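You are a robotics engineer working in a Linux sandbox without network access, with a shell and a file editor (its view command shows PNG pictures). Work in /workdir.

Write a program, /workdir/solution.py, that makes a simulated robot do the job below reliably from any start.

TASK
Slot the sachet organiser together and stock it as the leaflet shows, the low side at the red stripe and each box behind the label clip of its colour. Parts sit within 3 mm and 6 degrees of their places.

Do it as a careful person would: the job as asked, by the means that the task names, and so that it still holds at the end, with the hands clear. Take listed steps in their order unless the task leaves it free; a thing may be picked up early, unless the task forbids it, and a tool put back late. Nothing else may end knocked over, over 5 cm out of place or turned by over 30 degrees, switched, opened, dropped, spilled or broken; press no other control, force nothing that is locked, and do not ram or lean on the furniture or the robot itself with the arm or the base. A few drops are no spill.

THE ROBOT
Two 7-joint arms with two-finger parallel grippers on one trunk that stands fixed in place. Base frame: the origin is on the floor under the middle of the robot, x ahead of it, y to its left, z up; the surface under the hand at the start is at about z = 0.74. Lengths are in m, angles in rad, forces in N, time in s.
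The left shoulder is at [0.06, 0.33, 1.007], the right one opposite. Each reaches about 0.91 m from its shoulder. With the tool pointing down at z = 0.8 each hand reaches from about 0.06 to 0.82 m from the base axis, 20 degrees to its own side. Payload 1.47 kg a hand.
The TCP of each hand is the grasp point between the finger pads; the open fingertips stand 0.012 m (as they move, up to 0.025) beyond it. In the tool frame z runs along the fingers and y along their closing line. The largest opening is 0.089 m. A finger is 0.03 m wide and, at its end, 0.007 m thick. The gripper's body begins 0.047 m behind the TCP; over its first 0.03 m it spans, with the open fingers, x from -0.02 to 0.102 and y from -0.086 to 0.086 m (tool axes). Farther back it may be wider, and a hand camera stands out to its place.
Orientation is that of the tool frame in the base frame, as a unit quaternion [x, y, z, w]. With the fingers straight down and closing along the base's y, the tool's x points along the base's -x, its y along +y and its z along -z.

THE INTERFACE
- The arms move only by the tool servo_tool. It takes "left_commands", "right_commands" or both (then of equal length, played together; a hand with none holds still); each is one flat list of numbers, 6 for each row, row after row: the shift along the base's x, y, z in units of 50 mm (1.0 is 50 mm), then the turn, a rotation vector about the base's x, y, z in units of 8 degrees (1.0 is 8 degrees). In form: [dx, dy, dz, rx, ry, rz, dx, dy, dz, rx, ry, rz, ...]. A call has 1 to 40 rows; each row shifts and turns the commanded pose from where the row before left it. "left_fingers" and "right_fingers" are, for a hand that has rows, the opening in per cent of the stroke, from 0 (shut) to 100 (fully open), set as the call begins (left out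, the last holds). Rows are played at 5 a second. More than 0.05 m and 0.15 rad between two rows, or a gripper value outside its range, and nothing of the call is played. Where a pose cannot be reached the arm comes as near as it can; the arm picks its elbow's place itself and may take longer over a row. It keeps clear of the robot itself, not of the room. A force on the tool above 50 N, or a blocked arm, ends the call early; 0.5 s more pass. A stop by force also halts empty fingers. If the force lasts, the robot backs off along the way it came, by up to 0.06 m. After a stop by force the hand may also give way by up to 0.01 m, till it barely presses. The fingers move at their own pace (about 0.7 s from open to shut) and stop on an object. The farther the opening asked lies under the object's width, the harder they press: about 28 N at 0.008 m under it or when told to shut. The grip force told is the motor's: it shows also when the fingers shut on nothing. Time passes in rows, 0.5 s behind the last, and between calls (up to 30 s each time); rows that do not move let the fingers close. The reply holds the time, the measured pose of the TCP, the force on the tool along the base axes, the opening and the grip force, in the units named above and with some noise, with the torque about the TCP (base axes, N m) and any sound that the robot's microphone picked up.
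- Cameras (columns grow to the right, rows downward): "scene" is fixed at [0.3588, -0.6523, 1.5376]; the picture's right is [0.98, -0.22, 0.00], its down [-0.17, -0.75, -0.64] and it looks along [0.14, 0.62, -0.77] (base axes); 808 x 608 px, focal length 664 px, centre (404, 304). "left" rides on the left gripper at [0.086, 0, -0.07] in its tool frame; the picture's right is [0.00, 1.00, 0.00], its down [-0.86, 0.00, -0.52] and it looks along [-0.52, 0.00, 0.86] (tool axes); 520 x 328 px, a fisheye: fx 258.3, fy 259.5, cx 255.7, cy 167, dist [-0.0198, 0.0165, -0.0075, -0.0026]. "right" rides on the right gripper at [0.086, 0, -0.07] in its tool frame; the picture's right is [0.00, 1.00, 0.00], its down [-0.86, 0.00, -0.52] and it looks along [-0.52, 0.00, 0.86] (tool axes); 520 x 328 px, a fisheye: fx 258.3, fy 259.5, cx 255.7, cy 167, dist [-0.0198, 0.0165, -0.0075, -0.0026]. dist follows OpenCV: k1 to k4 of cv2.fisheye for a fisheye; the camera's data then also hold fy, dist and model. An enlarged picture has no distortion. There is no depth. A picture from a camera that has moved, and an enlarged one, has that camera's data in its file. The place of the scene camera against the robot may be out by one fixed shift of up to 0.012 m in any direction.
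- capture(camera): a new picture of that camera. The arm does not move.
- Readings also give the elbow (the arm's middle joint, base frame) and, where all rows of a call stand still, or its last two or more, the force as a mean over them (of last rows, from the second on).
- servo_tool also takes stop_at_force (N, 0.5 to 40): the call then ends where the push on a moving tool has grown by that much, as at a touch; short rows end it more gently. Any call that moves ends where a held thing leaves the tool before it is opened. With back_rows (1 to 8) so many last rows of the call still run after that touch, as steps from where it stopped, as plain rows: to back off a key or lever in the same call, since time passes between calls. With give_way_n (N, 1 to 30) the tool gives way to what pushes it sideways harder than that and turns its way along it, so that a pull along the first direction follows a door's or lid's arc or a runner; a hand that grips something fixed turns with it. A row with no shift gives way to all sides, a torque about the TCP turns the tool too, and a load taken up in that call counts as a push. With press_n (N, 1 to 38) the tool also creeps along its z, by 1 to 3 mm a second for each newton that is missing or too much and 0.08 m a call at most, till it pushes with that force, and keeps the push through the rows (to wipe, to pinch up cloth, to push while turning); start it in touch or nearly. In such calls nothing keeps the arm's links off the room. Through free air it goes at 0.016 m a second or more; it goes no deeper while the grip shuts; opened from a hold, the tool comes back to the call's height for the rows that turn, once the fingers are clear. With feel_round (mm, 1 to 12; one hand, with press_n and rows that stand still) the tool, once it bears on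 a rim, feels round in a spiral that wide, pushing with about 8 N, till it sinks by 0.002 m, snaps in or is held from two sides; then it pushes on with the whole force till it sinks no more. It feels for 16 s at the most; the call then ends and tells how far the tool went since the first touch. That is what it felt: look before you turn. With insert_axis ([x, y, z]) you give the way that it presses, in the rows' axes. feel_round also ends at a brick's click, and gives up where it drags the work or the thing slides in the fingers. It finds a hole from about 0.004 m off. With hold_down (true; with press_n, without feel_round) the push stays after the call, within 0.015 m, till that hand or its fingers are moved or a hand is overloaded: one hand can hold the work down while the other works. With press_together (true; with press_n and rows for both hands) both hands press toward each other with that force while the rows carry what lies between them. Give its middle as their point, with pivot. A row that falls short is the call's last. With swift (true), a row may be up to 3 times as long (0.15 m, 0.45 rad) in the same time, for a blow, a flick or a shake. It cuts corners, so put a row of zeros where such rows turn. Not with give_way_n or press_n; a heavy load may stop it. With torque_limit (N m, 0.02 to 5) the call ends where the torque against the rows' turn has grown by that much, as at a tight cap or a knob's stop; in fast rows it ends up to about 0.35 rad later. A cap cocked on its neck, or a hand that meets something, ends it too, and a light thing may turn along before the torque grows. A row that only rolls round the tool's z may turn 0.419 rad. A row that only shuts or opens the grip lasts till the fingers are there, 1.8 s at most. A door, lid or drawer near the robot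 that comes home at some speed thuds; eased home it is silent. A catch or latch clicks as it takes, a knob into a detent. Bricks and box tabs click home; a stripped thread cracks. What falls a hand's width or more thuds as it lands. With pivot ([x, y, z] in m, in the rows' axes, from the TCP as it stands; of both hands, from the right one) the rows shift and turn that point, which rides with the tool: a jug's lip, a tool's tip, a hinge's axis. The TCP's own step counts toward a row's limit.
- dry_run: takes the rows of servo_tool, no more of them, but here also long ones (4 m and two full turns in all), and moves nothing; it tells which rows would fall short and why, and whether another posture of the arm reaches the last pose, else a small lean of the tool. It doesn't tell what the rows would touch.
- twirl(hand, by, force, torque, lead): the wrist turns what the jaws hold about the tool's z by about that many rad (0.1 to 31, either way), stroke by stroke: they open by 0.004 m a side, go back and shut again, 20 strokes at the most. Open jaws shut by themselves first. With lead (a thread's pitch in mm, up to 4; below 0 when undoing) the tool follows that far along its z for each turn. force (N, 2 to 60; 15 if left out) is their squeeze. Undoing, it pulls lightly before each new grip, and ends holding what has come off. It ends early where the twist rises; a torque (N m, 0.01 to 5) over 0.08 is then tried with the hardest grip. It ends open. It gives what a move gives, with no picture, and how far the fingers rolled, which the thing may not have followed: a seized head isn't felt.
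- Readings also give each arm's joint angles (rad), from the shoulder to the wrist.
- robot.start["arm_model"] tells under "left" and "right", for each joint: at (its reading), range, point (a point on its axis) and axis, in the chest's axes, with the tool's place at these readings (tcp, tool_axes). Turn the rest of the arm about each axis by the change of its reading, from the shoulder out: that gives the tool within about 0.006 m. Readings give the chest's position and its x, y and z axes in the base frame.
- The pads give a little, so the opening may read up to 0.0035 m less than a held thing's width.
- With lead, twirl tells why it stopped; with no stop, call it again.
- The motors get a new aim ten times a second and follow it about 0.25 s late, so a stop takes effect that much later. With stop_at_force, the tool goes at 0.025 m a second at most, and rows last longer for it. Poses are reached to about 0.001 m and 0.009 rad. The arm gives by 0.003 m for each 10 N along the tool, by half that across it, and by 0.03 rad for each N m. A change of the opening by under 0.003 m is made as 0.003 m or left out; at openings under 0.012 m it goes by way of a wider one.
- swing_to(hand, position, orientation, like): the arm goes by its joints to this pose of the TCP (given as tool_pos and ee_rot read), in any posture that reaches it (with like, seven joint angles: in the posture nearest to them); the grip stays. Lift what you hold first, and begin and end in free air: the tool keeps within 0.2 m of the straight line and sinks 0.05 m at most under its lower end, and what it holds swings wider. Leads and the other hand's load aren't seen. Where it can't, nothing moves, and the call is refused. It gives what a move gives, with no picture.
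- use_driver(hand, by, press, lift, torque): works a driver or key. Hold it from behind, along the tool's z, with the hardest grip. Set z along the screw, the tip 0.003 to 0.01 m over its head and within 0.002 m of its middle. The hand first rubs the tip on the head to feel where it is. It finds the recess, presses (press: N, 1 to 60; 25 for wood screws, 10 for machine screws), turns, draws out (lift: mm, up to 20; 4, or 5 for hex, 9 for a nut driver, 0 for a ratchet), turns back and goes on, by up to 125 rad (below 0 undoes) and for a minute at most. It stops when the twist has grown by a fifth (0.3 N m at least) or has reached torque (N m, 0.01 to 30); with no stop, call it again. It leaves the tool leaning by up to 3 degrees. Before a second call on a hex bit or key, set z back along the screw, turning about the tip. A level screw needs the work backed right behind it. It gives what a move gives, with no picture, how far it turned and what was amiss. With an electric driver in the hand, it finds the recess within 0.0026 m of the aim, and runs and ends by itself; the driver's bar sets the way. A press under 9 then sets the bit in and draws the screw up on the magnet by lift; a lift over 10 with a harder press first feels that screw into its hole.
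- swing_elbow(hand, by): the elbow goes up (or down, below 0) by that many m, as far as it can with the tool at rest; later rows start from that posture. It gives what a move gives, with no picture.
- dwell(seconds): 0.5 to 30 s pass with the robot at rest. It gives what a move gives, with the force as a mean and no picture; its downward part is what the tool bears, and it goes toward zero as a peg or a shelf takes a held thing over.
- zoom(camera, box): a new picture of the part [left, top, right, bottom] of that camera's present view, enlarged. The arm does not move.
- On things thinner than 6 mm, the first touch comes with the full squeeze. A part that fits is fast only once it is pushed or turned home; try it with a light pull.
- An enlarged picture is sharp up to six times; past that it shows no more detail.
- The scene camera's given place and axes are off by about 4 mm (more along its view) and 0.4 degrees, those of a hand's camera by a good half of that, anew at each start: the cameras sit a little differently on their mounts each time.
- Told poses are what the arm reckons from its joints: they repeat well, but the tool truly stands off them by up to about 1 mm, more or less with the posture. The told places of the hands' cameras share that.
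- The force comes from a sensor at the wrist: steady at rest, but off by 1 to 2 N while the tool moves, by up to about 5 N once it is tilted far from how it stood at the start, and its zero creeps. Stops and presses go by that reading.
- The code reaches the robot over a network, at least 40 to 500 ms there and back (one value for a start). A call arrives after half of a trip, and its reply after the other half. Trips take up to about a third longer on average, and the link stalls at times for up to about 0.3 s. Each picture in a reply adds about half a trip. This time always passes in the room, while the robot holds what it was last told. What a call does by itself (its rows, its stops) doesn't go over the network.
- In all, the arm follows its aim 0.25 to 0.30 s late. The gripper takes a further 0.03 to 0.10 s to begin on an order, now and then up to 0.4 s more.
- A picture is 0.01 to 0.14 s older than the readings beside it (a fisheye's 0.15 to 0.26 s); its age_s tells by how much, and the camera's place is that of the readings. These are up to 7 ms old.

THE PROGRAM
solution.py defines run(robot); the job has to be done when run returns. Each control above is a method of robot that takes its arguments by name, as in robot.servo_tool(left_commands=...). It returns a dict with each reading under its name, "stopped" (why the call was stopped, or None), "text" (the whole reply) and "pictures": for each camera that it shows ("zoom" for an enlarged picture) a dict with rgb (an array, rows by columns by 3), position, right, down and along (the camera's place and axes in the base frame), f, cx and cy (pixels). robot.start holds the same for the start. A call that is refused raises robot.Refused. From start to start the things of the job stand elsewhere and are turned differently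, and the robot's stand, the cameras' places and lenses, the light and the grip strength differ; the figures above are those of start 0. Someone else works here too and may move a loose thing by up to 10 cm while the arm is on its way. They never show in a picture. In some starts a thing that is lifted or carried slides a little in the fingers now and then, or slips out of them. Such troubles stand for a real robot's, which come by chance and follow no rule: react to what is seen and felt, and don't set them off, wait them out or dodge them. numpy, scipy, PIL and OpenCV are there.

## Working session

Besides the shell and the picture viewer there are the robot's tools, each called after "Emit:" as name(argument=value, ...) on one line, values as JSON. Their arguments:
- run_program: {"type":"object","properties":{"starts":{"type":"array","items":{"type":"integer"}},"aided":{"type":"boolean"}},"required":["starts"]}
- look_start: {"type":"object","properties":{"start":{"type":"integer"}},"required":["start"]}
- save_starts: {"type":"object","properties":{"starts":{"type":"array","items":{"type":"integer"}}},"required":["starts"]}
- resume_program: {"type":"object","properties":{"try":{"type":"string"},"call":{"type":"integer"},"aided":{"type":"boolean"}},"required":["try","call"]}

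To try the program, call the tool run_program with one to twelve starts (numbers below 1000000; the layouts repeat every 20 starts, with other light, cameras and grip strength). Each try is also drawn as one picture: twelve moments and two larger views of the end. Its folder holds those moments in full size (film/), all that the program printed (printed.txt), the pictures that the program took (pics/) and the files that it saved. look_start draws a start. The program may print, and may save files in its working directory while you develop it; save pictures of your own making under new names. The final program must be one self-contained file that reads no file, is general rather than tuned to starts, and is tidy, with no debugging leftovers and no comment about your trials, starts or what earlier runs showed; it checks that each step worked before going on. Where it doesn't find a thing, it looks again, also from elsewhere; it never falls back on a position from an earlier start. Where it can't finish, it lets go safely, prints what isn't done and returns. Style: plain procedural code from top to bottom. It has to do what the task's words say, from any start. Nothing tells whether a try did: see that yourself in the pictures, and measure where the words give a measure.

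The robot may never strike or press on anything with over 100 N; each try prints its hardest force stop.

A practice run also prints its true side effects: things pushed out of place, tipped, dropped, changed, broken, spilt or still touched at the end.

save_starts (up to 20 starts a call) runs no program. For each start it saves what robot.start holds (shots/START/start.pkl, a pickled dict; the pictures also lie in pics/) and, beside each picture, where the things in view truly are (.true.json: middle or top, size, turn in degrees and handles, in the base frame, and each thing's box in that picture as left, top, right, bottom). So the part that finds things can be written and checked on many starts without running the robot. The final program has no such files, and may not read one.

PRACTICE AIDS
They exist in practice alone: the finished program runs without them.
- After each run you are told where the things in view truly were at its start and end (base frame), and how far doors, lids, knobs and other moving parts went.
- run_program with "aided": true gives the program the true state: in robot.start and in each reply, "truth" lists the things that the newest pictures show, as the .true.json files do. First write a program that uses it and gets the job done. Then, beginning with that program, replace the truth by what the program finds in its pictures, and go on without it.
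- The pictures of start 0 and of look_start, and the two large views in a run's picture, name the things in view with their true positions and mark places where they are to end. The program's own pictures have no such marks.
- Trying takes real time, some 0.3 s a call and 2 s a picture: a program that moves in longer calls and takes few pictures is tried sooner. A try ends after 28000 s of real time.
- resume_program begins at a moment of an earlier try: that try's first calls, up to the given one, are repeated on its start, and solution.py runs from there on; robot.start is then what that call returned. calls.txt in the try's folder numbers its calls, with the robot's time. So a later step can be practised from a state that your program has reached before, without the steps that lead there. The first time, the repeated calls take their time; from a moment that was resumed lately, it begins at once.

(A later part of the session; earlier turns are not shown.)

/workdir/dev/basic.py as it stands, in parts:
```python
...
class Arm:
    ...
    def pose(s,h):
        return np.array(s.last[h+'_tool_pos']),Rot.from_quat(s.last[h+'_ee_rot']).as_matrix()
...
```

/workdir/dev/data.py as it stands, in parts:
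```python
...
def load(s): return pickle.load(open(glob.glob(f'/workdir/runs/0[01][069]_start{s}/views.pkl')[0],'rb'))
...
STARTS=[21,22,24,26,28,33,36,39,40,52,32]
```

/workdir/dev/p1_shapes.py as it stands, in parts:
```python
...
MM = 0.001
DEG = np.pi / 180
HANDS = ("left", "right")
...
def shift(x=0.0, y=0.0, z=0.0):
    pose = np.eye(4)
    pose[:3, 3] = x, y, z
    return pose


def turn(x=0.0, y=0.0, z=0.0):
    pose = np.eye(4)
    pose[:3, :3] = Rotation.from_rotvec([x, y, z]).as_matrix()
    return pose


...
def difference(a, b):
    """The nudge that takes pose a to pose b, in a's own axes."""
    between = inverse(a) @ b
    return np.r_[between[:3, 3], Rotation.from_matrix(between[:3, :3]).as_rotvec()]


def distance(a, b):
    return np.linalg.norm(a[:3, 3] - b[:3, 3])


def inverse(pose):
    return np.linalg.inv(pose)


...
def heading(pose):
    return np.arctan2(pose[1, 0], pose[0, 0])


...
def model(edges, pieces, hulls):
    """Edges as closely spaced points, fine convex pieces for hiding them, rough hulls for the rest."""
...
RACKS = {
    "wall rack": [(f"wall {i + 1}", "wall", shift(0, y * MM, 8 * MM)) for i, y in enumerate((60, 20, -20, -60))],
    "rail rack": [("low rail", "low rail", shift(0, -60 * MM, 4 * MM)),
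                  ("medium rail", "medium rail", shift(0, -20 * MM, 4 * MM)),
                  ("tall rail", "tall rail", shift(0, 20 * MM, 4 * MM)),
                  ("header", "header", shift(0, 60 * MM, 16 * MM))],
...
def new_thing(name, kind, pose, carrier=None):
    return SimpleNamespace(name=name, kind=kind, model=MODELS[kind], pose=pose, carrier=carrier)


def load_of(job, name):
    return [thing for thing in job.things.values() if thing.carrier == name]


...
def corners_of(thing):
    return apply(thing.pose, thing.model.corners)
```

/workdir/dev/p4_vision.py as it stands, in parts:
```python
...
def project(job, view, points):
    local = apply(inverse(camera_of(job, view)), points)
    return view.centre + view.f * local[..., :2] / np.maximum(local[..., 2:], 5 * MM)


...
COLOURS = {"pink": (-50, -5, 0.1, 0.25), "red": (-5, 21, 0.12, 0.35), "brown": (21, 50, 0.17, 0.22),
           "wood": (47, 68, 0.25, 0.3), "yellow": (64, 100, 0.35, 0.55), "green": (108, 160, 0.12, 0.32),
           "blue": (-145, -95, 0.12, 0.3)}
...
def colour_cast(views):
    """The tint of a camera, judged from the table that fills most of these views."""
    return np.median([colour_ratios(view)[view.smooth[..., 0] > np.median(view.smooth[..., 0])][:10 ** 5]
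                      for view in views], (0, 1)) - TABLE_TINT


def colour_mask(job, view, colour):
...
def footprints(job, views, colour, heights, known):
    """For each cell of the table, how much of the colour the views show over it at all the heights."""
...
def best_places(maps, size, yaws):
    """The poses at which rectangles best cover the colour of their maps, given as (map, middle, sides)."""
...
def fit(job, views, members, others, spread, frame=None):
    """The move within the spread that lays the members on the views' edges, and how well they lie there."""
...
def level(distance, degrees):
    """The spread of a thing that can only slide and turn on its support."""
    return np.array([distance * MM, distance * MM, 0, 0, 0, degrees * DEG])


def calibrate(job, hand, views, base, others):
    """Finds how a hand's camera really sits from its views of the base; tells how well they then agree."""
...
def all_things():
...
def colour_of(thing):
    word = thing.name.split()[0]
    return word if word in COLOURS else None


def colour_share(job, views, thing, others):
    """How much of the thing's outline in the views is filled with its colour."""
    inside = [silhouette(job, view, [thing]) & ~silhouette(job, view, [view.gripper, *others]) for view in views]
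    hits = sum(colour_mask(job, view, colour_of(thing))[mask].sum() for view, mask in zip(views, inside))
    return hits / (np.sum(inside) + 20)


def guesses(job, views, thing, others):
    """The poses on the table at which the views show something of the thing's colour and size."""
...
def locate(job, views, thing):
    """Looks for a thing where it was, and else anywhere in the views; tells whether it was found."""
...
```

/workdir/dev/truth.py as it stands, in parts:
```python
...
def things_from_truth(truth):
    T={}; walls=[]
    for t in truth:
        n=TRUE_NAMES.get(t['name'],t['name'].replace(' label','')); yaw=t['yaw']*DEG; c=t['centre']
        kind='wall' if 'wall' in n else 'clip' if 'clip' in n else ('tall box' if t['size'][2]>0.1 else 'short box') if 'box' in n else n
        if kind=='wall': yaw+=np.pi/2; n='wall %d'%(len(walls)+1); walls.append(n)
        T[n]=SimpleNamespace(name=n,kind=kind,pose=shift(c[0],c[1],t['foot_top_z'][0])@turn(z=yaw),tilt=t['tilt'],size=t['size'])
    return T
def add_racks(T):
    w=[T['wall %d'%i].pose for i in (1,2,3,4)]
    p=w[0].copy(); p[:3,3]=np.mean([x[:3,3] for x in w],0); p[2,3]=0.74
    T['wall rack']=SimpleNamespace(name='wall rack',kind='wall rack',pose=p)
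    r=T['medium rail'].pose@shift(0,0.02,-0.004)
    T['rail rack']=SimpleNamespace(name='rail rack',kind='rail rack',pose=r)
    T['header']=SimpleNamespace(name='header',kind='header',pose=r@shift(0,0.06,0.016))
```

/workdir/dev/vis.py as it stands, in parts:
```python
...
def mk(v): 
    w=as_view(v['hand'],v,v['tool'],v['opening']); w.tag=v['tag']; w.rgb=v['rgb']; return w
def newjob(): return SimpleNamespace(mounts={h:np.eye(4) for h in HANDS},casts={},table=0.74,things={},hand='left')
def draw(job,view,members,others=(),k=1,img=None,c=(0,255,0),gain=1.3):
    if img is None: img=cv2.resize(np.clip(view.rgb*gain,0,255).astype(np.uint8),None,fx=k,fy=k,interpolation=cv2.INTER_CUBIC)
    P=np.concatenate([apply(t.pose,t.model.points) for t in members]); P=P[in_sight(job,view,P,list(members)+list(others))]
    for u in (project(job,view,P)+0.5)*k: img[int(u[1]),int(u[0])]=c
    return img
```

```bash
cd /workdir; cat dev/p3_plans.py; cat dev/p4_vision.py
```

```text
# ---------------------------------------------------------------- choosing a grip

# For each kind of part: the top's height, and the choices of (turn, width), place along it and
# depth of the fingertips under the top, the best first.
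ACROSS, ALONG = (0, 180), (90, 270)
GRIPS = {
    "wall": (wall_top(0), {5: ACROSS}, (0, -25, 25), (34, 26)),
    "low rail": (RAIL_HEIGHTS[0], {5: ACROSS}, (0, -12, 12, -65, 65), (28, 20)),
    "medium rail": (RAIL_HEIGHTS[1], {5: ACROSS}, (0, -12, 12, -65, 65), (28, 20)),
    "tall rail": (RAIL_HEIGHTS[2], {5: ACROSS}, (0, -12, 12, -65, 65), (32, 24)),
    "header": (75, {5: ACROSS}, (0, -20, 20), (32, 22)),
    "clip": (22, {12: ACROSS}, (0, -8, 8), (18, 14, 10)),
    "short box": (75, {40: ACROSS, 56: ALONG}, (0, -8, 8), (24, 18, 12, 8)),
    "tall box": (113, {40: ACROSS, 56: ALONG}, (0, -8, 8), (28, 22, 16, 12, 8)),
}
LEANS = (0, 10, -10, 20, -20, 30, -30, 40)
PLAY = 8 * MM


@cache
def grips_for(kind):
    """Ways to hold a kind of part: the tool's pose in the part's frame, the width and a cost."""
    top, sides, places, depths = GRIPS[kind]
    grips = []
    for (width, yaws), x, depth, lean in product(sides.items(), places, depths, LEANS):
        for yaw in yaws:
            along = turn(z=(yaw % 180) * DEG) @ shift(x * MM, 0, (top - depth) * MM)
            if kind == "wall":
                along[2, 3] += (wall_top(x) - top) * MM
            pose = along @ pointing_down((yaw - yaw % 180) * DEG, lean * DEG) @ shift(z=-fingertip(width * MM))
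            cost = (lean / 25) ** 2 + abs(x) / 15 + 2 * (depths[0] / depth - 1)
            grips.append(SimpleNamespace(pose=pose, width=width * MM, cost=cost))
    return grips


def clearance(tool, opening, things):
    """The least gap between the gripper and the table or the things, which count as solid to the table."""
    points = apply(tool, gripper_model(round(opening / MM)).points)
    least = points[:, 2].min() - TABLE
    for thing in things:
        if np.linalg.norm(thing.pose[:2, 3] - tool[:2, 3]) < 0.3:
            local = apply(inverse(thing.pose), points[points[:, 2] < thing.pose[2, 3] + 0.14])
            for planes in thing.model.hulls:
                planes = planes[planes[:, 2] > -0.5]
                least = min(least, (local @ planes[:, :3].T + planes[:, 3]).max(1).min(initial=1))
    return least


def crowding(gap):
    return np.inf if gap < 0.5 * MM else 4 * max(1 - gap / (7 * MM), 0) ** 2


def choose(job, part, goals, hands=HANDS):
    """The best hand, grip and goal for taking the part to one of the goals, or None."""
    grips = grips_for(part.kind)
    poses, others = np.array([grip.pose for grip in grips]), all_but(job, [part])
    options = []
    for hand, goal in product(hands, goals):
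        strains = np.array([strain(hand, pose @ poses) for pose in (part.pose, goal)])
        costs = 2 * (strains ** 2).sum(0) + 0.2 * (hand != job.hand)
        options += [(cost + grip.cost, hand, goal, grip)
                    for cost, grip, worst in zip(costs, grips, strains.max(0)) if worst < 1]
    best = SimpleNamespace(cost=np.inf)
    for cost, hand, goal, grip in sorted(options, key=lambda option: option[0]):
        if cost >= best.cost:
            break
        gaps = (clearance(part.pose @ grip.pose, grip.width + 2 * PLAY, others),
                clearance(goal @ grip.pose, grip.width + 4 * MM, others))
        cost += crowding(gaps[0]) + crowding(gaps[1])
        if cost < best.cost and clearance(part.pose @ grip.pose, grip.width + 2 * PLAY, [part]) > MM:
            best = SimpleNamespace(cost=cost, hand=hand, goal=goal, grip=grip.pose, width=grip.width, gaps=gaps)
    return best if best.cost < np.inf else None


# ---------------------------------------------------------------- pictures

AHEAD = (106, 154, 406, 156)
FINGERS = (106, 200, 406, 202)


def as_view(hand, picture, tool, opening):
    told = np.eye(4)
    told[:3] = np.column_stack([picture[key] for key in ("right", "down", "along", "position")])
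    smooth = cv2.GaussianBlur(picture["rgb"].astype(np.float32), (0, 0), 0.9)
    slopes = [cv2.Sobel(smooth, -1, dx, 1 - dx) / 8 for dx in (1, 0)]
    grain = np.median(np.linalg.norm(slopes[0], axis=2))
    return SimpleNamespace(
        hand=hand, told=told, f=picture["f"], centre=np.array([picture["cx"], picture["cy"]]) - 0.5,
        smooth=smooth, slopes=slopes, faint=3 * grain + 0.015 * cv2.blur(smooth.mean(2), (9, 9)),
        gripper=SimpleNamespace(pose=tool, model=gripper_model(round(opening / MM))))


def take_view(job, hand, box=AHEAD):
    picture = job.robot.zoom(camera=hand, box=list(box))["pictures"]["zoom"]
    return as_view(hand, picture, tool_pose(job, hand), opening_of(job, hand))


def camera_of(job, view):
    return view.told @ job.mounts[view.hand]


def project(job, view, points):
    local = apply(inverse(camera_of(job, view)), points)
    return view.centre + view.f * local[..., :2] / np.maximum(local[..., 2:], 5 * MM)


def sample(image, pixels):
    return cv2.remap(image, pixels.astype(np.float32), None, cv2.INTER_LINEAR)


def in_sight(job, view, points, things):
    """Which points lie inside the picture with neither a thing nor the gripper before them."""
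    eye, pixels = camera_of(job, view)[:3, 3], project(job, view, points)
    seen = np.all((pixels > 3) & (pixels < np.array(view.faint.shape[::-1]) - 4), 1)
    for thing in [view.gripper, *things]:
        local, planes = inverse(thing.pose), thing.model.pieces
        start = apply(local, eye)
        outside = planes[..., :3] @ start + planes[..., 3] + (-MM if thing is view.gripper else 0.1 * MM)
        rate = np.tensordot(apply(local, points[seen]) - start, planes[..., :3], (1, 2)) + 1e-12
        enter = np.where(rate < 0, -outside / rate, -np.inf).max(2)
        leave = np.where(rate > 0, -outside / rate, np.inf).min(2)
        seen[seen] = ~np.any((enter > 0) & (enter < np.minimum(leave, 1)), 1)
    return seen


def silhouette(job, view, things, grow=0):
    mask = np.zeros(view.faint.shape, np.uint8)
    for thing in things:
        for corners in apply(thing.pose, thing.model.corners).reshape(-1, 8, 3):
            if apply(inverse(camera_of(job, view)), corners)[:, 2].min() > 5 * MM:
                cv2.fillConvexPoly(mask, cv2.convexHull(project(job, view, corners).round().astype(np.int32)), 1)
    return cv2.dilate(mask, np.ones((2 * grow + 1,) * 2, np.uint8)) > 0


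# ---------------------------------------------------------------- finding things by colour

# Ranges of hue (degrees), with the saturation that belongs to a patch and the one that makes it sure.
COLOURS = {"pink": (-50, -5, 0.1, 0.25), "red": (-5, 21, 0.12, 0.35), "brown": (21, 50, 0.17, 0.22),
           "wood": (47, 68, 0.25, 0.3), "yellow": (64, 100, 0.35, 0.55), "green": (108, 160, 0.12, 0.32),
           "blue": (-145, -95, 0.12, 0.3)}
TABLE_TINT = np.array([0.05, 0.14])
CELL = 2.5 * MM
GRID = np.stack(np.meshgrid(np.arange(0.12, 1.0, CELL), np.arange(-0.85, 0.85, CELL)), -1)


def colour_ratios(view):
    return -np.diff(np.log(view.smooth + 4), axis=2)


def colour_cast(views):
    """The tint of a camera, judged from the table that fills most of these views."""
    return np.median([colour_ratios(view)[view.smooth[..., 0] > np.median(view.smooth[..., 0])][:10 ** 5]
                      for view in views], (0, 1)) - TABLE_TINT


def colour_mask(job, view, colour):
    a, b = np.moveaxis(colour_ratios(view) - job.casts[view.hand], 2, 0)
    if colour == "grey":
        return (np.abs(a) < 0.12) & (b > -0.25) & (b < 0.04)
    low, high, pale, sure = COLOURS[colour]
    hue = np.arctan2(b, a) / DEG
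    depth = np.hypot(a, b) * (hue > low) * (hue <= high) * (view.smooth.max(2) > 18)
    labels = cv2.connectedComponents(cv2.morphologyEx(np.uint8(depth > pale), cv2.MORPH_CLOSE, np.ones((5, 5))))[1]
    return np.isin(labels, labels[cv2.erode(np.uint8(depth > sure), np.ones((3, 3))) > 0])


def footprints(job, views, colour, heights, known):
    """For each cell of the table, how much of the colour the views show over it at all the heights."""
    counts = np.zeros((len(heights), *GRID.shape))
    for view in views:
        free = ~silhouette(job, view, [view.gripper, *known], 2)
        layers = np.dstack([colour_mask(job, view, colour) & free, free]).astype(np.float32)
        for count, height in zip(counts, heights):
            count += sample(layers, project(job, view, np.insert(GRID, 2, TABLE + height, 2)))
    return (counts[..., 0] / np.maximum(counts[..., 1], 1)).min(0).astype(np.float32)


def best_places(maps, size, yaws):
    """The poses at which rectangles best cover the colour of their maps, given as (map, middle, sides)."""
    half = int(np.hypot(*size) / 2 / CELL) + 6
    cells = np.stack(np.meshgrid(*[np.arange(-half, half + 1) * CELL] * 2), -1)
    scores = np.zeros((len(yaws), *GRID.shape[:2]), np.float32)
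    for score, yaw in zip(scores, yaws):
        for cover, middle, sides in maps:
            beyond = (np.abs(cells @ turn(z=yaw)[:2, :2] - middle) - np.array(sides) / 2).max(2)
            inner, ring = np.clip(0.5 - beyond / CELL, 0, 1), (beyond > CELL / 2) & (beyond < 4 * CELL)
            score += cv2.filter2D(cover, -1, inner / inner.sum() - ring / ring.sum()) / len(maps)
    best, places = scores.max(0), []
    enough = max(0.6 * best.max(), 0.08)
    while len(places) < 3 and best.max() > enough:
        row, column = np.unravel_index(best.argmax(), best.shape)
        places.append(shift(*GRID[row, column], TABLE) @ turn(z=yaws[scores[:, row, column].argmax()]))
        best[np.linalg.norm(GRID - GRID[row, column], axis=2) < max(size) / 2] = 0
    return places


# ---------------------------------------------------------------- fitting models to edges

def edge_profiles(job, view, members, others, reach):
    """For the members' visible edge points: the picture's edges along each normal, within the reach."""
    points = np.concatenate([apply(thing.pose, thing.model.points) for thing in members])
    directions = np.concatenate([thing.model.directions @ thing.pose[:3, :3].T for thing in members])
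    seen = in_sight(job, view, points, members + others)
    points, directions = points[seen], directions[seen]
    if len(points) < 4:
        return None
    pixels = project(job, view, points)
    rates = np.stack([project(job, view, points + 1e-4 * axis) - pixels for axis in np.eye(3)], 2) / 1e-4
    along = np.einsum("nij,nj->ni", rates, directions)
    tangents = unit(along)
    normals = tangents[:, ::-1] * (1, -1)
    pull = np.einsum("ni,nij->nj", normals, rates)
    scale = np.linalg.norm(pull, axis=1)
    half = int(min(reach * scale.max(), 120)) + 3
    line = pixels[:, None] + normals[:, None] * np.arange(-half, half + 1)[:, None]
    slopes = np.mean([[sample(slope, line + side * tangents[:, None]) for slope in view.slopes]
                      for side in (-1.5, 0, 1.5)], 0)
    across, lengthwise = (np.linalg.norm(np.einsum("inmc,ni->nmc", slopes, way), axis=2)
                          for way in (normals, tangents))
    before, after = np.roll(across, 1, 1), np.roll(across, -1, 1)
    strength = np.maximum(across - lengthwise, 0) ** 2 * (across > before) * (across >= after)
    strength = strength / (strength + sample(view.faint, line) ** 2 + 1e-6)
    vertex = np.clip((after - before) / np.maximum(4 * across - 2 * before - 2 * after, 1e-6), -0.5, 0.5)
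    return SimpleNamespace(view=view, points=points, pull=pull, scale=scale, strength=strength,
                           offsets=np.arange(-half, half + 1) + vertex, weight=np.linalg.norm(along, axis=1) / scale)


def motion(profile, frame):
    """How many pixels each edge point moves along its normal for a nudge in the given frame."""
    lever = np.cross(profile.points - frame[:3, 3], profile.pull)
    return np.hstack([profile.pull @ frame[:3, :3], lever @ frame[:3, :3]])


def best_nudge(profiles, frame, spread, radius):
    """Tries all nudges within the spread, a millimetre or so apart, for the one that lies on most edges."""
    steps = np.repeat([1.2 * MM, min(1.2 * MM / radius, 4 * DEG)], 3)
    trials = np.array(list(product(*[np.arange(-n, n + 1) for n in (spread / steps).astype(int)]))) * steps
    scores = -0.01 * (np.sum((trials / (spread + 1e-9)) ** 2, 1))
    total = sum(profile.weight.sum() for profile in profiles)
    stride = int(total / 500) + 1
    for profile in profiles:
        width = 2 * int(0.6 * MM * np.median(profile.scale) + 0.5) + 1
        near = cv2.blur(cv2.dilate(profile.strength, np.ones((1, width))), (3, 1))
        near[:, [0, -1]] = 0
        for row, rate, weight in zip(near[::stride], motion(profile, frame)[::stride], profile.weight[::stride]):
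            scores += row.take((trials @ rate + len(row) / 2).astype(int), mode="clip") * weight * stride / total
    return trials[scores.argmax()]


def matches(profile, expected, tolerance):
    """The offset of the best edge near the expected one for each point, and a weight for it."""
    pixels = np.maximum(tolerance * profile.scale, 1.0)[:, None]
    merit = profile.strength * np.exp(-0.5 * ((profile.offsets - expected[:, None]) / pixels) ** 2)
    best = np.arange(len(merit)), merit.argmax(1)
    return profile.offsets[best], merit[best] * profile.weight


def settle(profiles, rates, prior, expected=None):
    """Least squares on the nearest edges: the nudge, and the least share of edges that bear out its x and y."""
    expected = expected or [np.zeros(len(rate)) for rate in rates]
    scaled = np.vstack(rates) * prior
    for tolerance in np.array([1, 1, 0.7, 0.7, 0.5, 0.5, 0.4, 0.4]) * MM:
        offsets, weights = np.hstack([matches(*pair, tolerance) for pair in zip(profiles, expected)])
        step = prior * np.linalg.solve((scaled.T * weights) @ scaled + 4 * np.eye(len(prior)),
                                       scaled.T @ (weights * offsets))
        expected = [rate @ step for rate in rates]
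    telling = scaled[:, :2] ** 2
    whole = np.hstack([profile.weight for profile in profiles])
    return step, np.min((weights @ telling) / (whole @ telling + 1e-9))


def fit(job, views, members, others, spread, frame=None):
    """The move within the spread that lays the members on the views' edges, and how well they lie there."""
    frame = members[0].pose if frame is None else frame
    radius = max(np.linalg.norm(apply(inverse(frame) @ m.pose, m.model.corners), axis=1).max() for m in members)
    change, support = np.eye(4), 0.0
    for reach in (np.linalg.norm(spread[:3]) + radius * spread[3:].max(), 3 * MM, 2 * MM):
        moved = [SimpleNamespace(pose=change @ member.pose, model=member.model) for member in members]
        profiles = [p for p in (edge_profiles(job, view, moved, others, reach) for view in views) if p]
        if not profiles:
            return change, 0.0
        here = change @ frame
        if reach > 3 * MM:
            step = best_nudge(profiles, here, spread, radius)
        else:
            step, support = settle(profiles, [motion(profile, here) for profile in profiles], spread)
        change = here @ nudge(step) @ inverse(frame)
    return change, support


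def level(distance, degrees):
    """The spread of a thing that can only slide and turn on its support."""
    return np.array([distance * MM, distance * MM, 0, 0, 0, degrees * DEG])


def calibrate(job, hand, views, base, others):
    """Finds how a hand's camera really sits from its views of the base; tells how well they then agree."""
    prior = np.array([8 * MM, 8 * MM, 0, 0, 0, 3 * DEG] + [3 * MM] * 3 + [0.4 * DEG] * 3)
    loose = np.array([10 * MM, 10 * MM, 4 * MM, 0, 0, 3 * DEG])
    apart = [fit(job, [view], [base], others, loose)[0] @ base.pose for view in views]
    for _ in range(3):
        profiles, rates, expected = [], [], []
        for view, pose in zip(views, apart or [base.pose] * len(views)):
            profile = edge_profiles(job, view, [base], others, 14 * MM if apart else 2 * MM)
            if profile:
                profiles.append(profile)
                rates.append(np.hstack([motion(profile, base.pose), -motion(profile, camera_of(job, view))]))
                expected.append(rates[-1][:, :6] @ difference(base.pose, pose))
        step, support = settle(profiles, rates, prior, expected)
        base.pose, job.mounts[hand], apart = base.pose @ nudge(step[:6]), job.mounts[hand] @ nudge(step[6:]), None
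    return support


# ---------------------------------------------------------------- knowing where things are

NOWHERE = shift(9, 0, TABLE)
SURE = 0.3


def all_things():
    things = [new_thing(name, name, NOWHERE) for name in ("base", "rail rack", "wall rack")]
    things += [new_thing(name, kind, NOWHERE @ place, rack) for rack in RACKS for name, kind, place in RACKS[rack]]
    for colour in BACK_ROW + FRONT_ROW:
        things.append(new_thing(f"{colour} box", "tall box" if colour in BACK_ROW else "short box", NOWHERE))
    things += [new_thing(f"{colour} clip", "clip", NOWHERE) for colour in BACK_ROW + FRONT_ROW]
    return {thing.name: thing for thing in things}


def colour_of(thing):
    word = thing.name.split()[0]
    return word if word in COLOURS else None


def colour_share(job, views, thing, others):
    """How much of the thing's outline in the views is filled with its colour."""
    inside = [silhouette(job, view, [thing]) & ~silhouette(job, view, [view.gripper, *others]) for view in views]
    hits = sum(colour_mask(job, view, colour_of(thing))[mask].sum() for view, mask in zip(views, inside))
    return hits / (np.sum(inside) + 20)


def guesses(job, views, thing, others):
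    """The poses on the table at which the views show something of the thing's colour and size."""
    *size, height = np.ptp(thing.model.corners, axis=0)
    if colour_of(thing):
        cover = footprints(job, views, colour_of(thing), [2 * MM, 0.8 * height], others)
        return best_places([(cover, (0, 0), size)], size, np.arange(0, 180, 10) * DEG)
    if thing.name == "base":
        grey, red = (footprints(job, views, colour, [height], others) for colour in ("grey", "red"))
        return best_places([(grey, (0, 0), size), (red, (0, -0.075), (0.2, 0.006))], size, np.arange(0, 360, 4) * DEG)
    cover = cv2.dilate(footprints(job, views, "wood", [height], others), np.ones((3, 3)))
    places = best_places([(cover, (0, 0), size)], size, np.arange(0, 180, 6) * DEG)
    return [place @ turn(z=quarter * np.pi / 2) for place in places for quarter in range(4)]


def try_pose(job, views, members, others, pose):
    """Fits a thing with its load from the given pose on: how sure the result is, and the move to it."""
    start = pose @ inverse(members[0].pose)
    moved = [new_thing(member.name, member.kind, start @ member.pose) for member in members]
    change, merit = fit(job, views, moved, others, level(10, 20) if colour_of(members[0]) else level(18, 9))
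    if colour_of(members[0]):
        moved[0].pose = change @ moved[0].pose
        merit *= min(colour_share(job, views, moved[0], others) / 0.6, 1)
    return merit, change @ start


def locate(job, views, thing):
    """Looks for a thing where it was, and else anywhere in the views; tells whether it was found."""
    members = [thing, *load_of(job, thing.name)]
    others = all_but(job, members)
    tries = [try_pose(job, views, members, others, thing.pose)]
    if tries[0][0] < SURE + 0.15:
        for pose in guesses(job, views, thing, others):
            tries.append(try_pose(job, views, members, others, pose))
    merit, change = max(tries, key=lambda result: result[0])
    if merit > SURE:
        for member in members:
            member.pose = change @ member.pose
    return merit > SURE
```

```bash
cd /workdir; cat dev/vis.py dev/data.py dev/t_find.py dev/truth.py; echo -----; cat dev/x1.py; echo ----; cat dev/x2.py; ls runs
```

```text
import sys,time,pickle; sys.path.insert(0,'/workdir/dev')
from data import *; from tile import tile
def PARTS(*n): return ''.join(open(f'/workdir/dev/{p}.py').read() for p in n)
exec(PARTS('p1_shapes','p2_arms','p3_plans','p4_vision','truth'))
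def mk(v): 
    w=as_view(v['hand'],v,v['tool'],v['opening']); w.tag=v['tag']; w.rgb=v['rgb']; return w
def newjob(): return SimpleNamespace(mounts={h:np.eye(4) for h in HANDS},casts={},table=0.74,things={},hand='left')
def draw(job,view,members,others=(),k=1,img=None,c=(0,255,0),gain=1.3):
    if img is None: img=cv2.resize(np.clip(view.rgb*gain,0,255).astype(np.uint8),None,fx=k,fy=k,interpolation=cv2.INTER_CUBIC)
    P=np.concatenate([apply(t.pose,t.model.points) for t in members]); P=P[in_sight(job,view,P,list(members)+list(others))]
    for u in (project(job,view,P)+0.5)*k: img[int(u[1]),int(u[0])]=c
    return img
import pickle,glob,numpy as np
def load(s): return pickle.load(open(glob.glob(f'/workdir/runs/0[01][069]_start{s}/views.pkl')[0],'rb'))
OLD=[0,3,5,7,10,11,12,13,15,18]
STARTS=[21,22,24,26,28,33,36,39,40,52,32]
exec(open('/workdir/dev/vis.py').read())
_tp=try_pose; M=[]
def try_pose(*a):
    r=_tp(*a); M.append(r[0]); return r
for s in [int(x) for x in sys.argv[1:]] or STARTS:
    d=load(s); T=things_from_truth(d['start']['truth']); add_racks(T); job=newjob(); t0=time.time()
    T['wall rack'].pose=T['wall rack'].pose
    V=[mk(v) for v in d['views'] if v['tag']=='survey']; job.things=all_things(); out=[]
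    for h in HANDS: job.casts[h]=colour_cast([v for v in V if v.hand==h])
    for n,t in job.things.items():
        if t.carrier: continue
        M.clear(); ok=locate(job,V,t); m=sorted(M)[::-1]+[0]; e=''
        if n in T:
            sym=180 if colour_of(t) else 360
            e=(distance(T[n].pose,t.pose)/MM,((heading(t.pose)-heading(T[n].pose))/DEG+sym/2)%sym-sym/2)
            e='(%.0f,%.0f)'%e if e[0]>7 or abs(e[1])>5 else ''
        out.append('%s%s%.0f/%.0f%s'%(n[:2] if n[:2]!='ba' else 'B','' if ok else '!!',m[0]*100,m[1]*100,e))
    print(s,' '.join(out),'%.0fs'%(time.time()-t0),flush=True)
    pickle.dump({n:(t.kind,t.pose,t.carrier) for n,t in job.things.items()},open(f'/tmp/lay{s%20}.pkl','wb'))


TRUE_NAMES = {'green tea box':'green box','spiced tea box':'red box','sweetener box':'pink box','sugar box':'brown box','organiser base':'base'}
def things_from_truth(truth):
    T={}; walls=[]
    for t in truth:
        n=TRUE_NAMES.get(t['name'],t['name'].replace(' label','')); yaw=t['yaw']*DEG; c=t['centre']
        kind='wall' if 'wall' in n else 'clip' if 'clip' in n else ('tall box' if t['size'][2]>0.1 else 'short box') if 'box' in n else n
        if kind=='wall': yaw+=np.pi/2; n='wall %d'%(len(walls)+1); walls.append(n)
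        T[n]=SimpleNamespace(name=n,kind=kind,pose=shift(c[0],c[1],t['foot_top_z'][0])@turn(z=yaw),tilt=t['tilt'],size=t['size'])
    return T
def add_racks(T):
    w=[T['wall %d'%i].pose for i in (1,2,3,4)]
    p=w[0].copy(); p[:3,3]=np.mean([x[:3,3] for x in w],0); p[2,3]=0.74
    T['wall rack']=SimpleNamespace(name='wall rack',kind='wall rack',pose=p)
    r=T['medium rail'].pose@shift(0,0.02,-0.004)
    T['rail rack']=SimpleNamespace(name='rail rack',kind='rail rack',pose=r)
    T['header']=SimpleNamespace(name='header',kind='header',pose=r@shift(0,0.06,0.016))
-----
import pickle,time
def run(robot):
    log=open('log.txt','w'); views=[]
    def P(*a): print(*a,file=log,flush=True)
    T=things_from_truth(robot.start['truth']); add_racks(T)
    job=SimpleNamespace(robot=robot,reply=robot.start,things=T,table=0.74,hand='left',aims={})
    for h in HANDS: job.aims[h]=tool_pose(job,h)
    def park(h): swing(job,h,shift(0.25,SIDES[h]*0.62,1.08)@pointing_down(SIDES[h]*57*DEG))
    def now(): return things_from_truth(job.reply['truth'])
    def pic(h,tag,box=[116,149,396,151]):
        r=robot.zoom(camera=h,box=box); job.reply={**job.reply,"truth":r["truth"]}; p=r['pictures']['zoom']
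        p.update(hand=h,tool=tool_pose(job,h),opening=opening_of(job,h),tag=tag,truth=r['truth'],things={k:(t.kind,t.pose.copy()) for k,t in T.items()}); views.append(p)
    def rel(name,ref):
        n=now()
        if name not in n: return ''
        d=difference(ref,n[name].pose); return '%s yaw %.0f tilt %s'%((d[:3]/MM).round(1),d[5]/DEG,n[name].tilt)
    def F(h): return np.round(job.reply[h+'_ft_force'],1)
    park('right')
    for name,seat in SEATS.items():
        pn=name.replace('slot','wall')
        if pn not in T: continue
        n=now(); T['base'].pose=n['base'].pose
        part=T[pn]; g=T['base'].pose@seat
        if pn in n: part.pose=n[pn].pose
        b=choose(job,part,[g] if part.kind=='wall' else [g,g@turn(z=np.pi)])
        if b is None: P(name,'NONE'); continue
        h=b.hand
        if h!=job.hand: park(job.hand); job.hand=h
        P('==',name,h,'cost %.1f'%b.cost,'grip',(b.grip[:3,3]/MM).round(),'w',b.width,'gaps',np.round(b.gaps,4),'t',job.reply['time'])
        pick=part.pose@b.grip; hang=b.grip[2,3]
        top=max(t.pose[2,3]+MODELS[t.kind].corners[:,2].max() for t in T.values())
        def high(p,z): q=p.copy(); q[2,3]=z; return eased(h,q)
        zc=top+0.03+hang
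        swing(job,h,high(pick,zc)); move(job,h,eased(h,shift(z=0.09)@pick),opening=STROKE); pic(h,'pick '+pn)
        move(job,h,eased(h,shift(z=0.05)@pick),opening=b.width+2*PLAY)
        ok=move(job,h,shift(z=0.03)@pick) and move(job,h,pick,force=6)
        set_fingers(job,h,0); P(' grip',ok,opening_of(job,h),job.reply[h+'_gripper_force'],F(h),rel(pn,part.pose))
        move(job,h,shift(z=0.03)@pick,step=0.015); move(job,h,high(pick,zc))
        P(' lifted',job.reply['stopped'],opening_of(job,h),F(h),rel(pn,tool_pose(job,h)@inverse(b.grip)))
        pic(h,'held '+pn,[106,225,406,227])
        put=b.goal@b.grip
        swing(job,h,high(put,zc)); P(' swung',job.reply['stopped'],opening_of(job,h),rel(pn,tool_pose(job,h)@inverse(b.grip)))
        entry={'wall':8,'clip':18,'header':22,'low rail':50,'medium rail':68,'tall rail':86,'short box':68,'tall box':88}[part.kind]*MM
        move(job,h,eased(h,shift(z=entry+0.025)@put)); pic(h,'put '+pn)
        P(' hover',rel(pn,tool_pose(job,h)@inverse(b.grip)),'base',rel('base',T['base'].pose))
        move(job,h,shift(z=entry+0.004)@put)
        f0=np.array(job.reply[h+'_ft_force']); tr=[]
        for z in ([entry-0.004]+([entry/2] if entry>0.012 else [])+[0.004,0.002,0,-0.002,-0.004,-0.007]):
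            ok=move(job,h,shift(z=z)@put,force=10,step=0.004); f=np.array(job.reply[h+'_ft_force'])-f0
            tr.append('%.0f:%.1f%s%s'%(z/MM,(tool_pose(job,h)[2,3]-put[2,3])/MM,f.round().astype(int).tolist(),'' if ok else 'STOP'))
            if 'sound' in job.reply['text']: tr.append(str(job.reply.get('sound')))
            if not ok: P('  ',job.reply['stopped']); break
        P(' ',' '.join(tr)); P(' in',rel(pn,b.goal))
        set_fingers(job,h,max(b.width+4*MM,0.018) if 'box' not in pn else b.width+4*MM)
        move(job,h,shift(z=0.04)@put,step=0.015); move(job,h,eased(h,shift(z=0.09)@put),opening=STROKE); pic(h,'done '+pn)
        part.pose=b.goal
        P(' done',rel(pn,b.goal),'base',rel('base',T['base'].pose))
        move(job,h,high(put,zc))
        pickle.dump(views,open('views.pkl','wb'))
    park(job.hand)
----
import pickle,time
def run(robot):
    views=[]; log=open('log.txt','w')
    T=things_from_truth(robot.start['truth']); add_racks(T)
    job=SimpleNamespace(robot=robot,reply=robot.start,things={n:new_thing(n,t.kind,t.pose) for n,t in T.items()},hand='left',aims={})
    for h in HANDS: job.aims[h]=tool_pose(job,h)
    def pic(h,tag,box=AHEAD):
        r=robot.zoom(camera=h,box=list(box)); p=r['pictures']['zoom']
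        p.update(hand=h,tool=tool_pose(job,h),opening=opening_of(job,h),tag=tag,truth=r['truth']); views.append(p)
    B=T['base'].pose
    for h in ('right','left'):
        for i,(y,lean) in enumerate(((0.44,42),(0.44,24),(0.13,24),(0.13,42))):
            go_to(job,h,shift(0.44,SIDES[h]*y,1.12)@pointing_down(0,lean*DEG)); pic(h,'survey',(96,163,416,165))
        az=heading(np.eye(4))+np.arctan2(*(B[:3,3]-SHOULDERS[h])[1::-1]); rad=np.hypot(*(B[:2,3]-SHOULDERS[h][:2]))
        c=B[:3,3]-max(0,rad-0.62)*np.array([np.cos(az),np.sin(az),0])
        for yaw in (-110,0,110):
            go_to(job,h,shift(c[0],c[1],0.92)@pointing_down(az+yaw*DEG)); pic(h,'cal')
    pickle.dump(dict(views=views,start=robot.start),open('views.pkl','wb'))
    if B[0,3]>0.63:
        h='right'; p=shift(B[0,3],B[1,3],0.754+fingertip(0.04))@pointing_down(az*0+np.arctan2(*(B[:3,3]-SHOULDERS[h])[1::-1]))
        p=eased(h,p); go_to(job,h,shift(z=0.03)@p,0.04)
        move(job,h,shift(z=-0.015)@p,force=10); print(job.reply['stopped'],job.reply[h+'_ft_force'],tool_pose(job,h)[:3,3]-p[:3,3],file=log)
        move(job,h,shift(z=-0.008)@job.aims[h]); print(job.reply[h+"_ft_force"],file=log)
        for i in range(4):
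            move(job,h,shift(-0.01)@job.aims[h]); print(job.reply[h+'_ft_force'],tool_pose(job,h)[:3,3]-p[:3,3],job.reply['truth'][0],file=log,flush=True)
        move(job,h,shift(z=0.03)@job.aims[h])
002_start0
003_start0
004_start0
005_start1
005_start13
005_start18
006_start0
006_start10
006_start11
006_start12
006_start13
006_start15
006_start18
006_start3
006_start5
006_start7
007_start17
007_start3
007_start5
007_start9
008_start9
009_start32
010_start21
010_start22
010_start24
010_start26
010_start28
010_start33
010_start36
010_start39
010_start40
010_start52
011_start8
012_start8
```

View /workdir/start0/pics/000_scene.png

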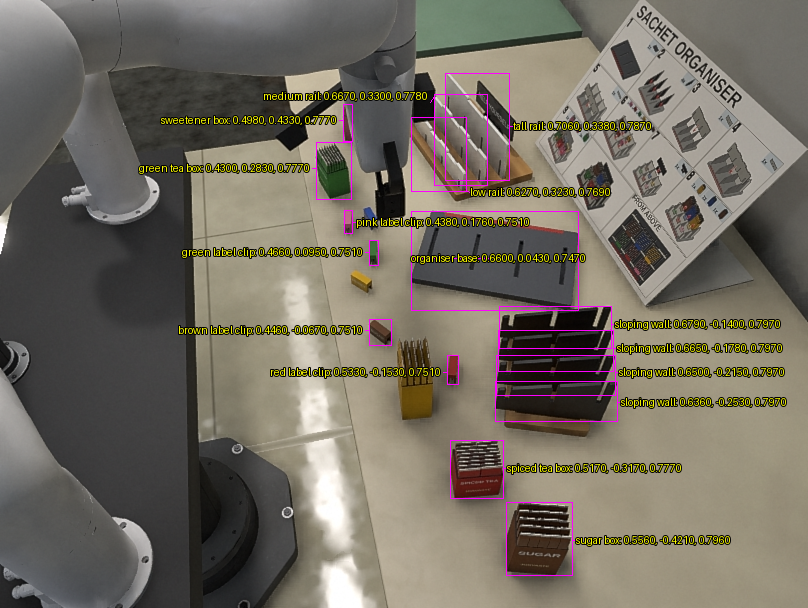

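```bash
cd /workdir; cat dev/tile.py; cat > /tmp/a.py <<'E'
exec(open('/workdir/dev/vis.py').read())
s=int(sys.argv[1]); rack=sys.argv[2]
d=load(s); T=things_from_truth(d['start']['truth']); add_racks(T); job=newjob()
V=[mk(v) for v in d['views'] if v['tag']=='survey']; job.things=all_things()
r=job.things[rack]; mem=[r,*load_of(job,rack)]; ch=T[rack].pose@inverse(r.pose)
for m in mem: m.pose=ch@m.pose
ims=[]
for v in V:
    P=np.concatenate([corners_of(t) for t in mem]); u=project(job,v,P); H,W=v.faint.shape
    if (u>0).all() and (u<(W,H)).all():
        c,sup=fit(job,[v],mem,[],np.array([6*MM,6*MM,3*MM,0,0,2*DEG])); mm=[new_thing(m.name,m.kind,c@m.pose) for m in mem]
        im=draw(job,v,mm,k=2); a=np.maximum(u.min(0)-15,0).astype(int)*2; b=(u.max(0)+15).astype(int)*2
        ims.append(im[a[1]:b[1],a[0]:b[0]]); print(v.hand,sup,ims[-1].shape,v.faint.shape,v.f)
from PIL import Image
ims=ims[:2]; H=max(i.shape[0] for i in ims)
Image.fromarray(np.hstack([np.pad(i,((0,H-i.shape[0]),(0,0),(0,0))) for i in ims])).save('/workdir/pics/t.png')
E
python3 /tmp/a.py 22 "rail rack"
```

```text
import sys
from PIL import Image
def tile(files,cols,out,scale=1.0):
    ims=[Image.open(f).convert('RGB') if isinstance(f,str) else Image.fromarray(f) for f in files]
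    w=max(i.width for i in ims);h=max(i.height for i in ims)
    rows=(len(ims)+cols-1)//cols
    W=Image.new('RGB',(w*cols,h*rows))
    for k,i in enumerate(ims): W.paste(i,((k%cols)*w,(k//cols)*h))
    if scale!=1: W=W.resize((int(W.width*scale),int(W.height*scale)),Image.LANCZOS)
    W.save(out)
if __name__=='__main__':
    tile(sys.argv[3:],int(sys.argv[1]),'/workdir/pics/t.png',float(sys.argv[2]))
left 0.46235445952430854 (438, 548, 3) (520, 520) 362.0
left 0.4485103440185143 (394, 508, 3) (520, 520) 362.0
```

View /workdir/pics/t.png

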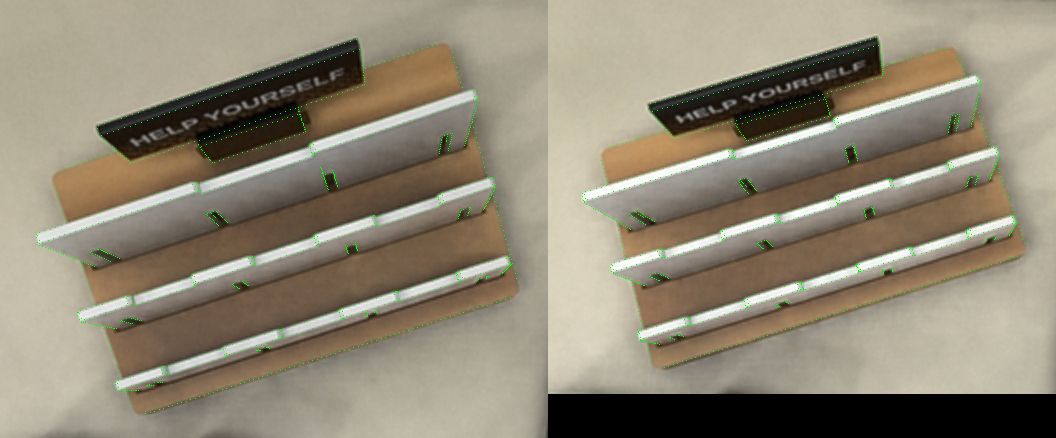

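```bash
cd /workdir; python3 - <<'E'
import re
p='dev/p4_vision.py'; s=open(p).read()
s=s.replace('''def colour_of(thing):
    word = thing.name.split()[0]
    return word if word in COLOURS else None
''','''def colour_of(thing):
    return "grey" if thing.kind == "base" else "wood" if thing.kind in RACKS else thing.name.split()[0]
''')
old=s[s.index('def guesses('):s.index('def locate(')]
new='''def guesses(job, views, thing, others):
    """The poses on the table at which the views show something of the thing's colour and size."""
    *size, height = np.ptp(thing.model.corners, axis=0)
    if thing.kind == "base":
        grey, red = (footprints(job, views, colour, [height], others) for colour in ("grey", "red"))
        return best_places([(grey, (0, 0), size), (red, (0, -0.075), (0.2, 0.006))], size, np.arange(0, 360, 4) * DEG)
    if thing.kind in RACKS:
        cover = cv2.dilate(footprints(job, views, "wood", [height], others), np.ones((3, 3)))
        return [place @ turn(z=yaw) @ shift(y=y * MM) for yaw in (0, np.pi) for y in (0, -30, 30)
                for place in best_places([(cover, (0, 0), size)], size, np.arange(0, 180, 6) * DEG)]
    cover = footprints(job, views, colour_of(thing), [2 * MM, min(0.8 * height, 30 * MM)], others)
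    return best_places([(cover, (0, 0), size)], size, np.arange(0, 180, 10) * DEG)


def try_pose(job, views, members, others, pose):
    """Fits a thing with its load from the given pose on: how sure the result is, and the move to it."""
    start = pose @ inverse(members[0].pose)
    moved = [new_thing(member.name, member.kind, start @ member.pose) for member in members]
    change, support = fit(job, views, moved, others, level(18, 9) if members[0].kind in BOARDS else level(10, 20))
    for member in moved:
        member.pose = change @ member.pose
    return support * min(colour_share(job, views, moved[0], others + moved[1:]) / 0.6, 1), change @ start


'''
s=s.replace(old,new).replace('SURE = 0.3\n','SURE = 0.3\nBOARDS = ("base", "rail rack", "wall rack")\n').replace('for name in ("base", "rail rack", "wall rack")]','for name in BOARDS]')
open(p,'w').write(s)
E
cat > dev/t_find.py <<'E'
exec(open('/workdir/dev/vis.py').read())
_tp=try_pose; M=[]
def try_pose(*a):
    r=_tp(*a); M.append((r[0],r[1]@a[2][0].pose)); return r
for s in [int(x) for x in sys.argv[1:]] or STARTS:
    d=load(s); T=things_from_truth(d['start']['truth']); add_racks(T); job=newjob(); t0=time.time()
    A=[mk(v) for v in d['views']]; V=[v for v in A if v.tag=='survey']; job.things=all_things(); out=[]
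    for h in HANDS: job.casts[h]=colour_cast([v for v in V if v.hand==h])
    locate(job,V,job.things['base'])
    for h in HANDS: calibrate(job,h,[v for v in A if v.tag=='cal' and v.hand==h],job.things['base'],[])
    for n,t in job.things.items():
        if t.carrier: continue
        M.clear(); ok=locate(job,V,t); e=''
        m=sorted(M,key=lambda x:-x[0]); m=[m[0][0]]+[x[0] for x in m if np.abs(difference(m[0][1],x[1])/(0.005,0.005,1,1,1,0.1)).max()>1]+[0]
        if n in T:
            sym=360 if n in BOARDS else 180
            e=(distance(T[n].pose,t.pose)/MM,((heading(t.pose)-heading(T[n].pose))/DEG+sym/2)%sym-sym/2)
            e='(%.0f,%.0f)'%e if e[0]>5 or abs(e[1])>5 else ''
        out.append('%s%s%.0f/%.0f%s'%(n[:2] if n[:2]!='ba' else 'B','' if ok else '!!',m[0]*100,m[1]*100,e))
    print(s,' '.join(out),'%.0fs'%(time.time()-t0),flush=True)
    pickle.dump(({n:(t.kind,t.pose,t.carrier) for n,t in job.things.items()},job.mounts,job.casts),open(f'/tmp/lay{s}.pkl','wb'))
E
(OMP_NUM_THREADS=1 python3 dev/t_find.py 21 22 24 26 28 32 > /tmp/o1 2>&1 &  OMP_NUM_THREADS=1 python3 dev/t_find.py 33 36 39 40 52 > /tmp/o2 2>&1; wait); cat /tmp/o1 /tmp/o2
```

```text
21 B68/0 ra39/26 wa54/42 br44/13(11,90) bl56/17 ye59/0 gr53/0 re62/0 pi46/0 br56/0 bl89/0 ye53/0 gr60/0 re60/13 pi53/0 36s
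22 B76/0 ra45/31 wa49/43 br33/2(10,89) bl62/3 ye60/39 gr53/0 re71/0 pi59/0 br63/0 bl74/0 ye62/0 gr61/0 re57/0 pi55/0 31s
24 B50/0 ra35/22 wa!!7/6(8296,-10) br55/4 bl58/0 ye65/12 gr32/8 re62/0 pi!!30/2(8527,27) br43/0 bl48/0 ye42/0 gr51/27 re54/0 pi51/34 32s
26 B65/0 ra54/34 wa!!6/6(8350,-32) br56/17 bl39/4 ye54/0 gr69/0 re71/0 pi69/0 br49/0 bl54/22 ye54/0 gr47/0 re55/0 pi51/0 35s
28 B59/0 ra49/31 wa!!8/8(8330,-19) br36/13(11,-89) bl68/0 ye60/21 gr54/0 re58/0 pi50/0 br57/0 bl53/0 ye61/0 gr61/0 re56/0 pi53/0 36s
32 B64/0 ra36/18 wa54/41 br47/0 bl37/3 ye60/0 gr!!3/3(8560,2) re58/0 pi!!21/2(8536,32) br56/0 bl63/24 ye55/0 gr57/26 re57/0 pi40/0 36s
33 B67/0 ra37/26 wa!!8/7(8521,3) br51/5 bl36/27 ye60/25 gr39/0(7,-1) re71/44 pi!!13/0(8687,79) br64/0 bl59/33 ye73/0 gr72/0 re60/31 pi56/52 31s
36 B44/0 ra44/29 wa!!8/7(8401,2) br66/0 bl56/53 ye50/0 gr59/7 re36/33(737,11) pi!!2/2(8583,60) br44/0 bl50/0 ye45/0 gr39/0(1,-9) re51/33 pi56/0 37s
39 B59/0 ra38/23 wa!!8/8(8394,-1) br67/46 bl57/0 ye74/0 gr54/0 re61/0 pi47/0 br62/0 bl62/0 ye55/0 gr59/0 re68/0 pi48/0 32s
40 B71/0 ra51/22 wa!!7/7(8345,21) br32/9(12,-83) bl36/2 ye62/0 gr59/3 re63/0 pi48/0 br53/14 bl63/18 ye53/0 gr50/6 re60/0 pi62/0 35s
52 B57/0 ra41/20 wa!!8/7(8395,-8) br42/0 bl30/4 ye58/0 gr40/0 re58/0 pi!!26/3(8536,32) br48/0 bl48/14 ye41/0 gr53/0 re53/26 pi48/0 36s
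```

```bash
cd /workdir; cat > /tmp/a.py <<'E'
exec(open('/workdir/dev/vis.py').read())
from PIL import Image
rows=[]
for arg in sys.argv[1:]:
    s,name=arg.split(':'); s=int(s)
    d=load(s); T=things_from_truth(d['start']['truth']); add_racks(T); job=newjob(); L,job.mounts,job.casts=pickle.load(open(f'/tmp/lay{s}.pkl','rb'))
    V=[mk(v) for v in d['views'] if v['tag']=='survey']; t=new_thing(name,T[name].kind,T[name].pose); print(s,name,t.pose[:2,3])
    ims=[];ms=[]
    for v in V:
        u=project(job,v,corners_of(t)); c=u.mean(0).astype(int); H,W=v.faint.shape
        if (c>0).all() and (c<(W,H)).all():
            im=draw(job,v,[t],k=2,gain=1,c=(0,255,255)); m=cv2.resize(np.uint8(colour_mask(job,v,colour_of(t)))*255,None,fx=2,fy=2)
            r=70; cut=lambda a:np.pad(a,((r,r),(r,r),(0,0)))[2*c[1]:2*c[1]+2*r,2*c[0]:2*c[0]+2*r]
            ims.append(np.hstack([cut(im),cut(np.dstack([m]*3))]))
    ims=(ims+[ims[0]*0]*4)[:4]; rows.append(np.hstack(ims))
Image.fromarray(np.vstack(rows)).save('/workdir/pics/t.png')
E
python3 /tmp/a.py "36:pink box" "33:pink box" "32:pink box" "32:green box" "36:red box"
```

```text
36 pink box [0.426 0.392]
33 pink box [0.321 0.378]
32 pink box [0.472 0.378]
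32 green box [0.445 0.294]
36 red box [ 0.407 -0.345]
```

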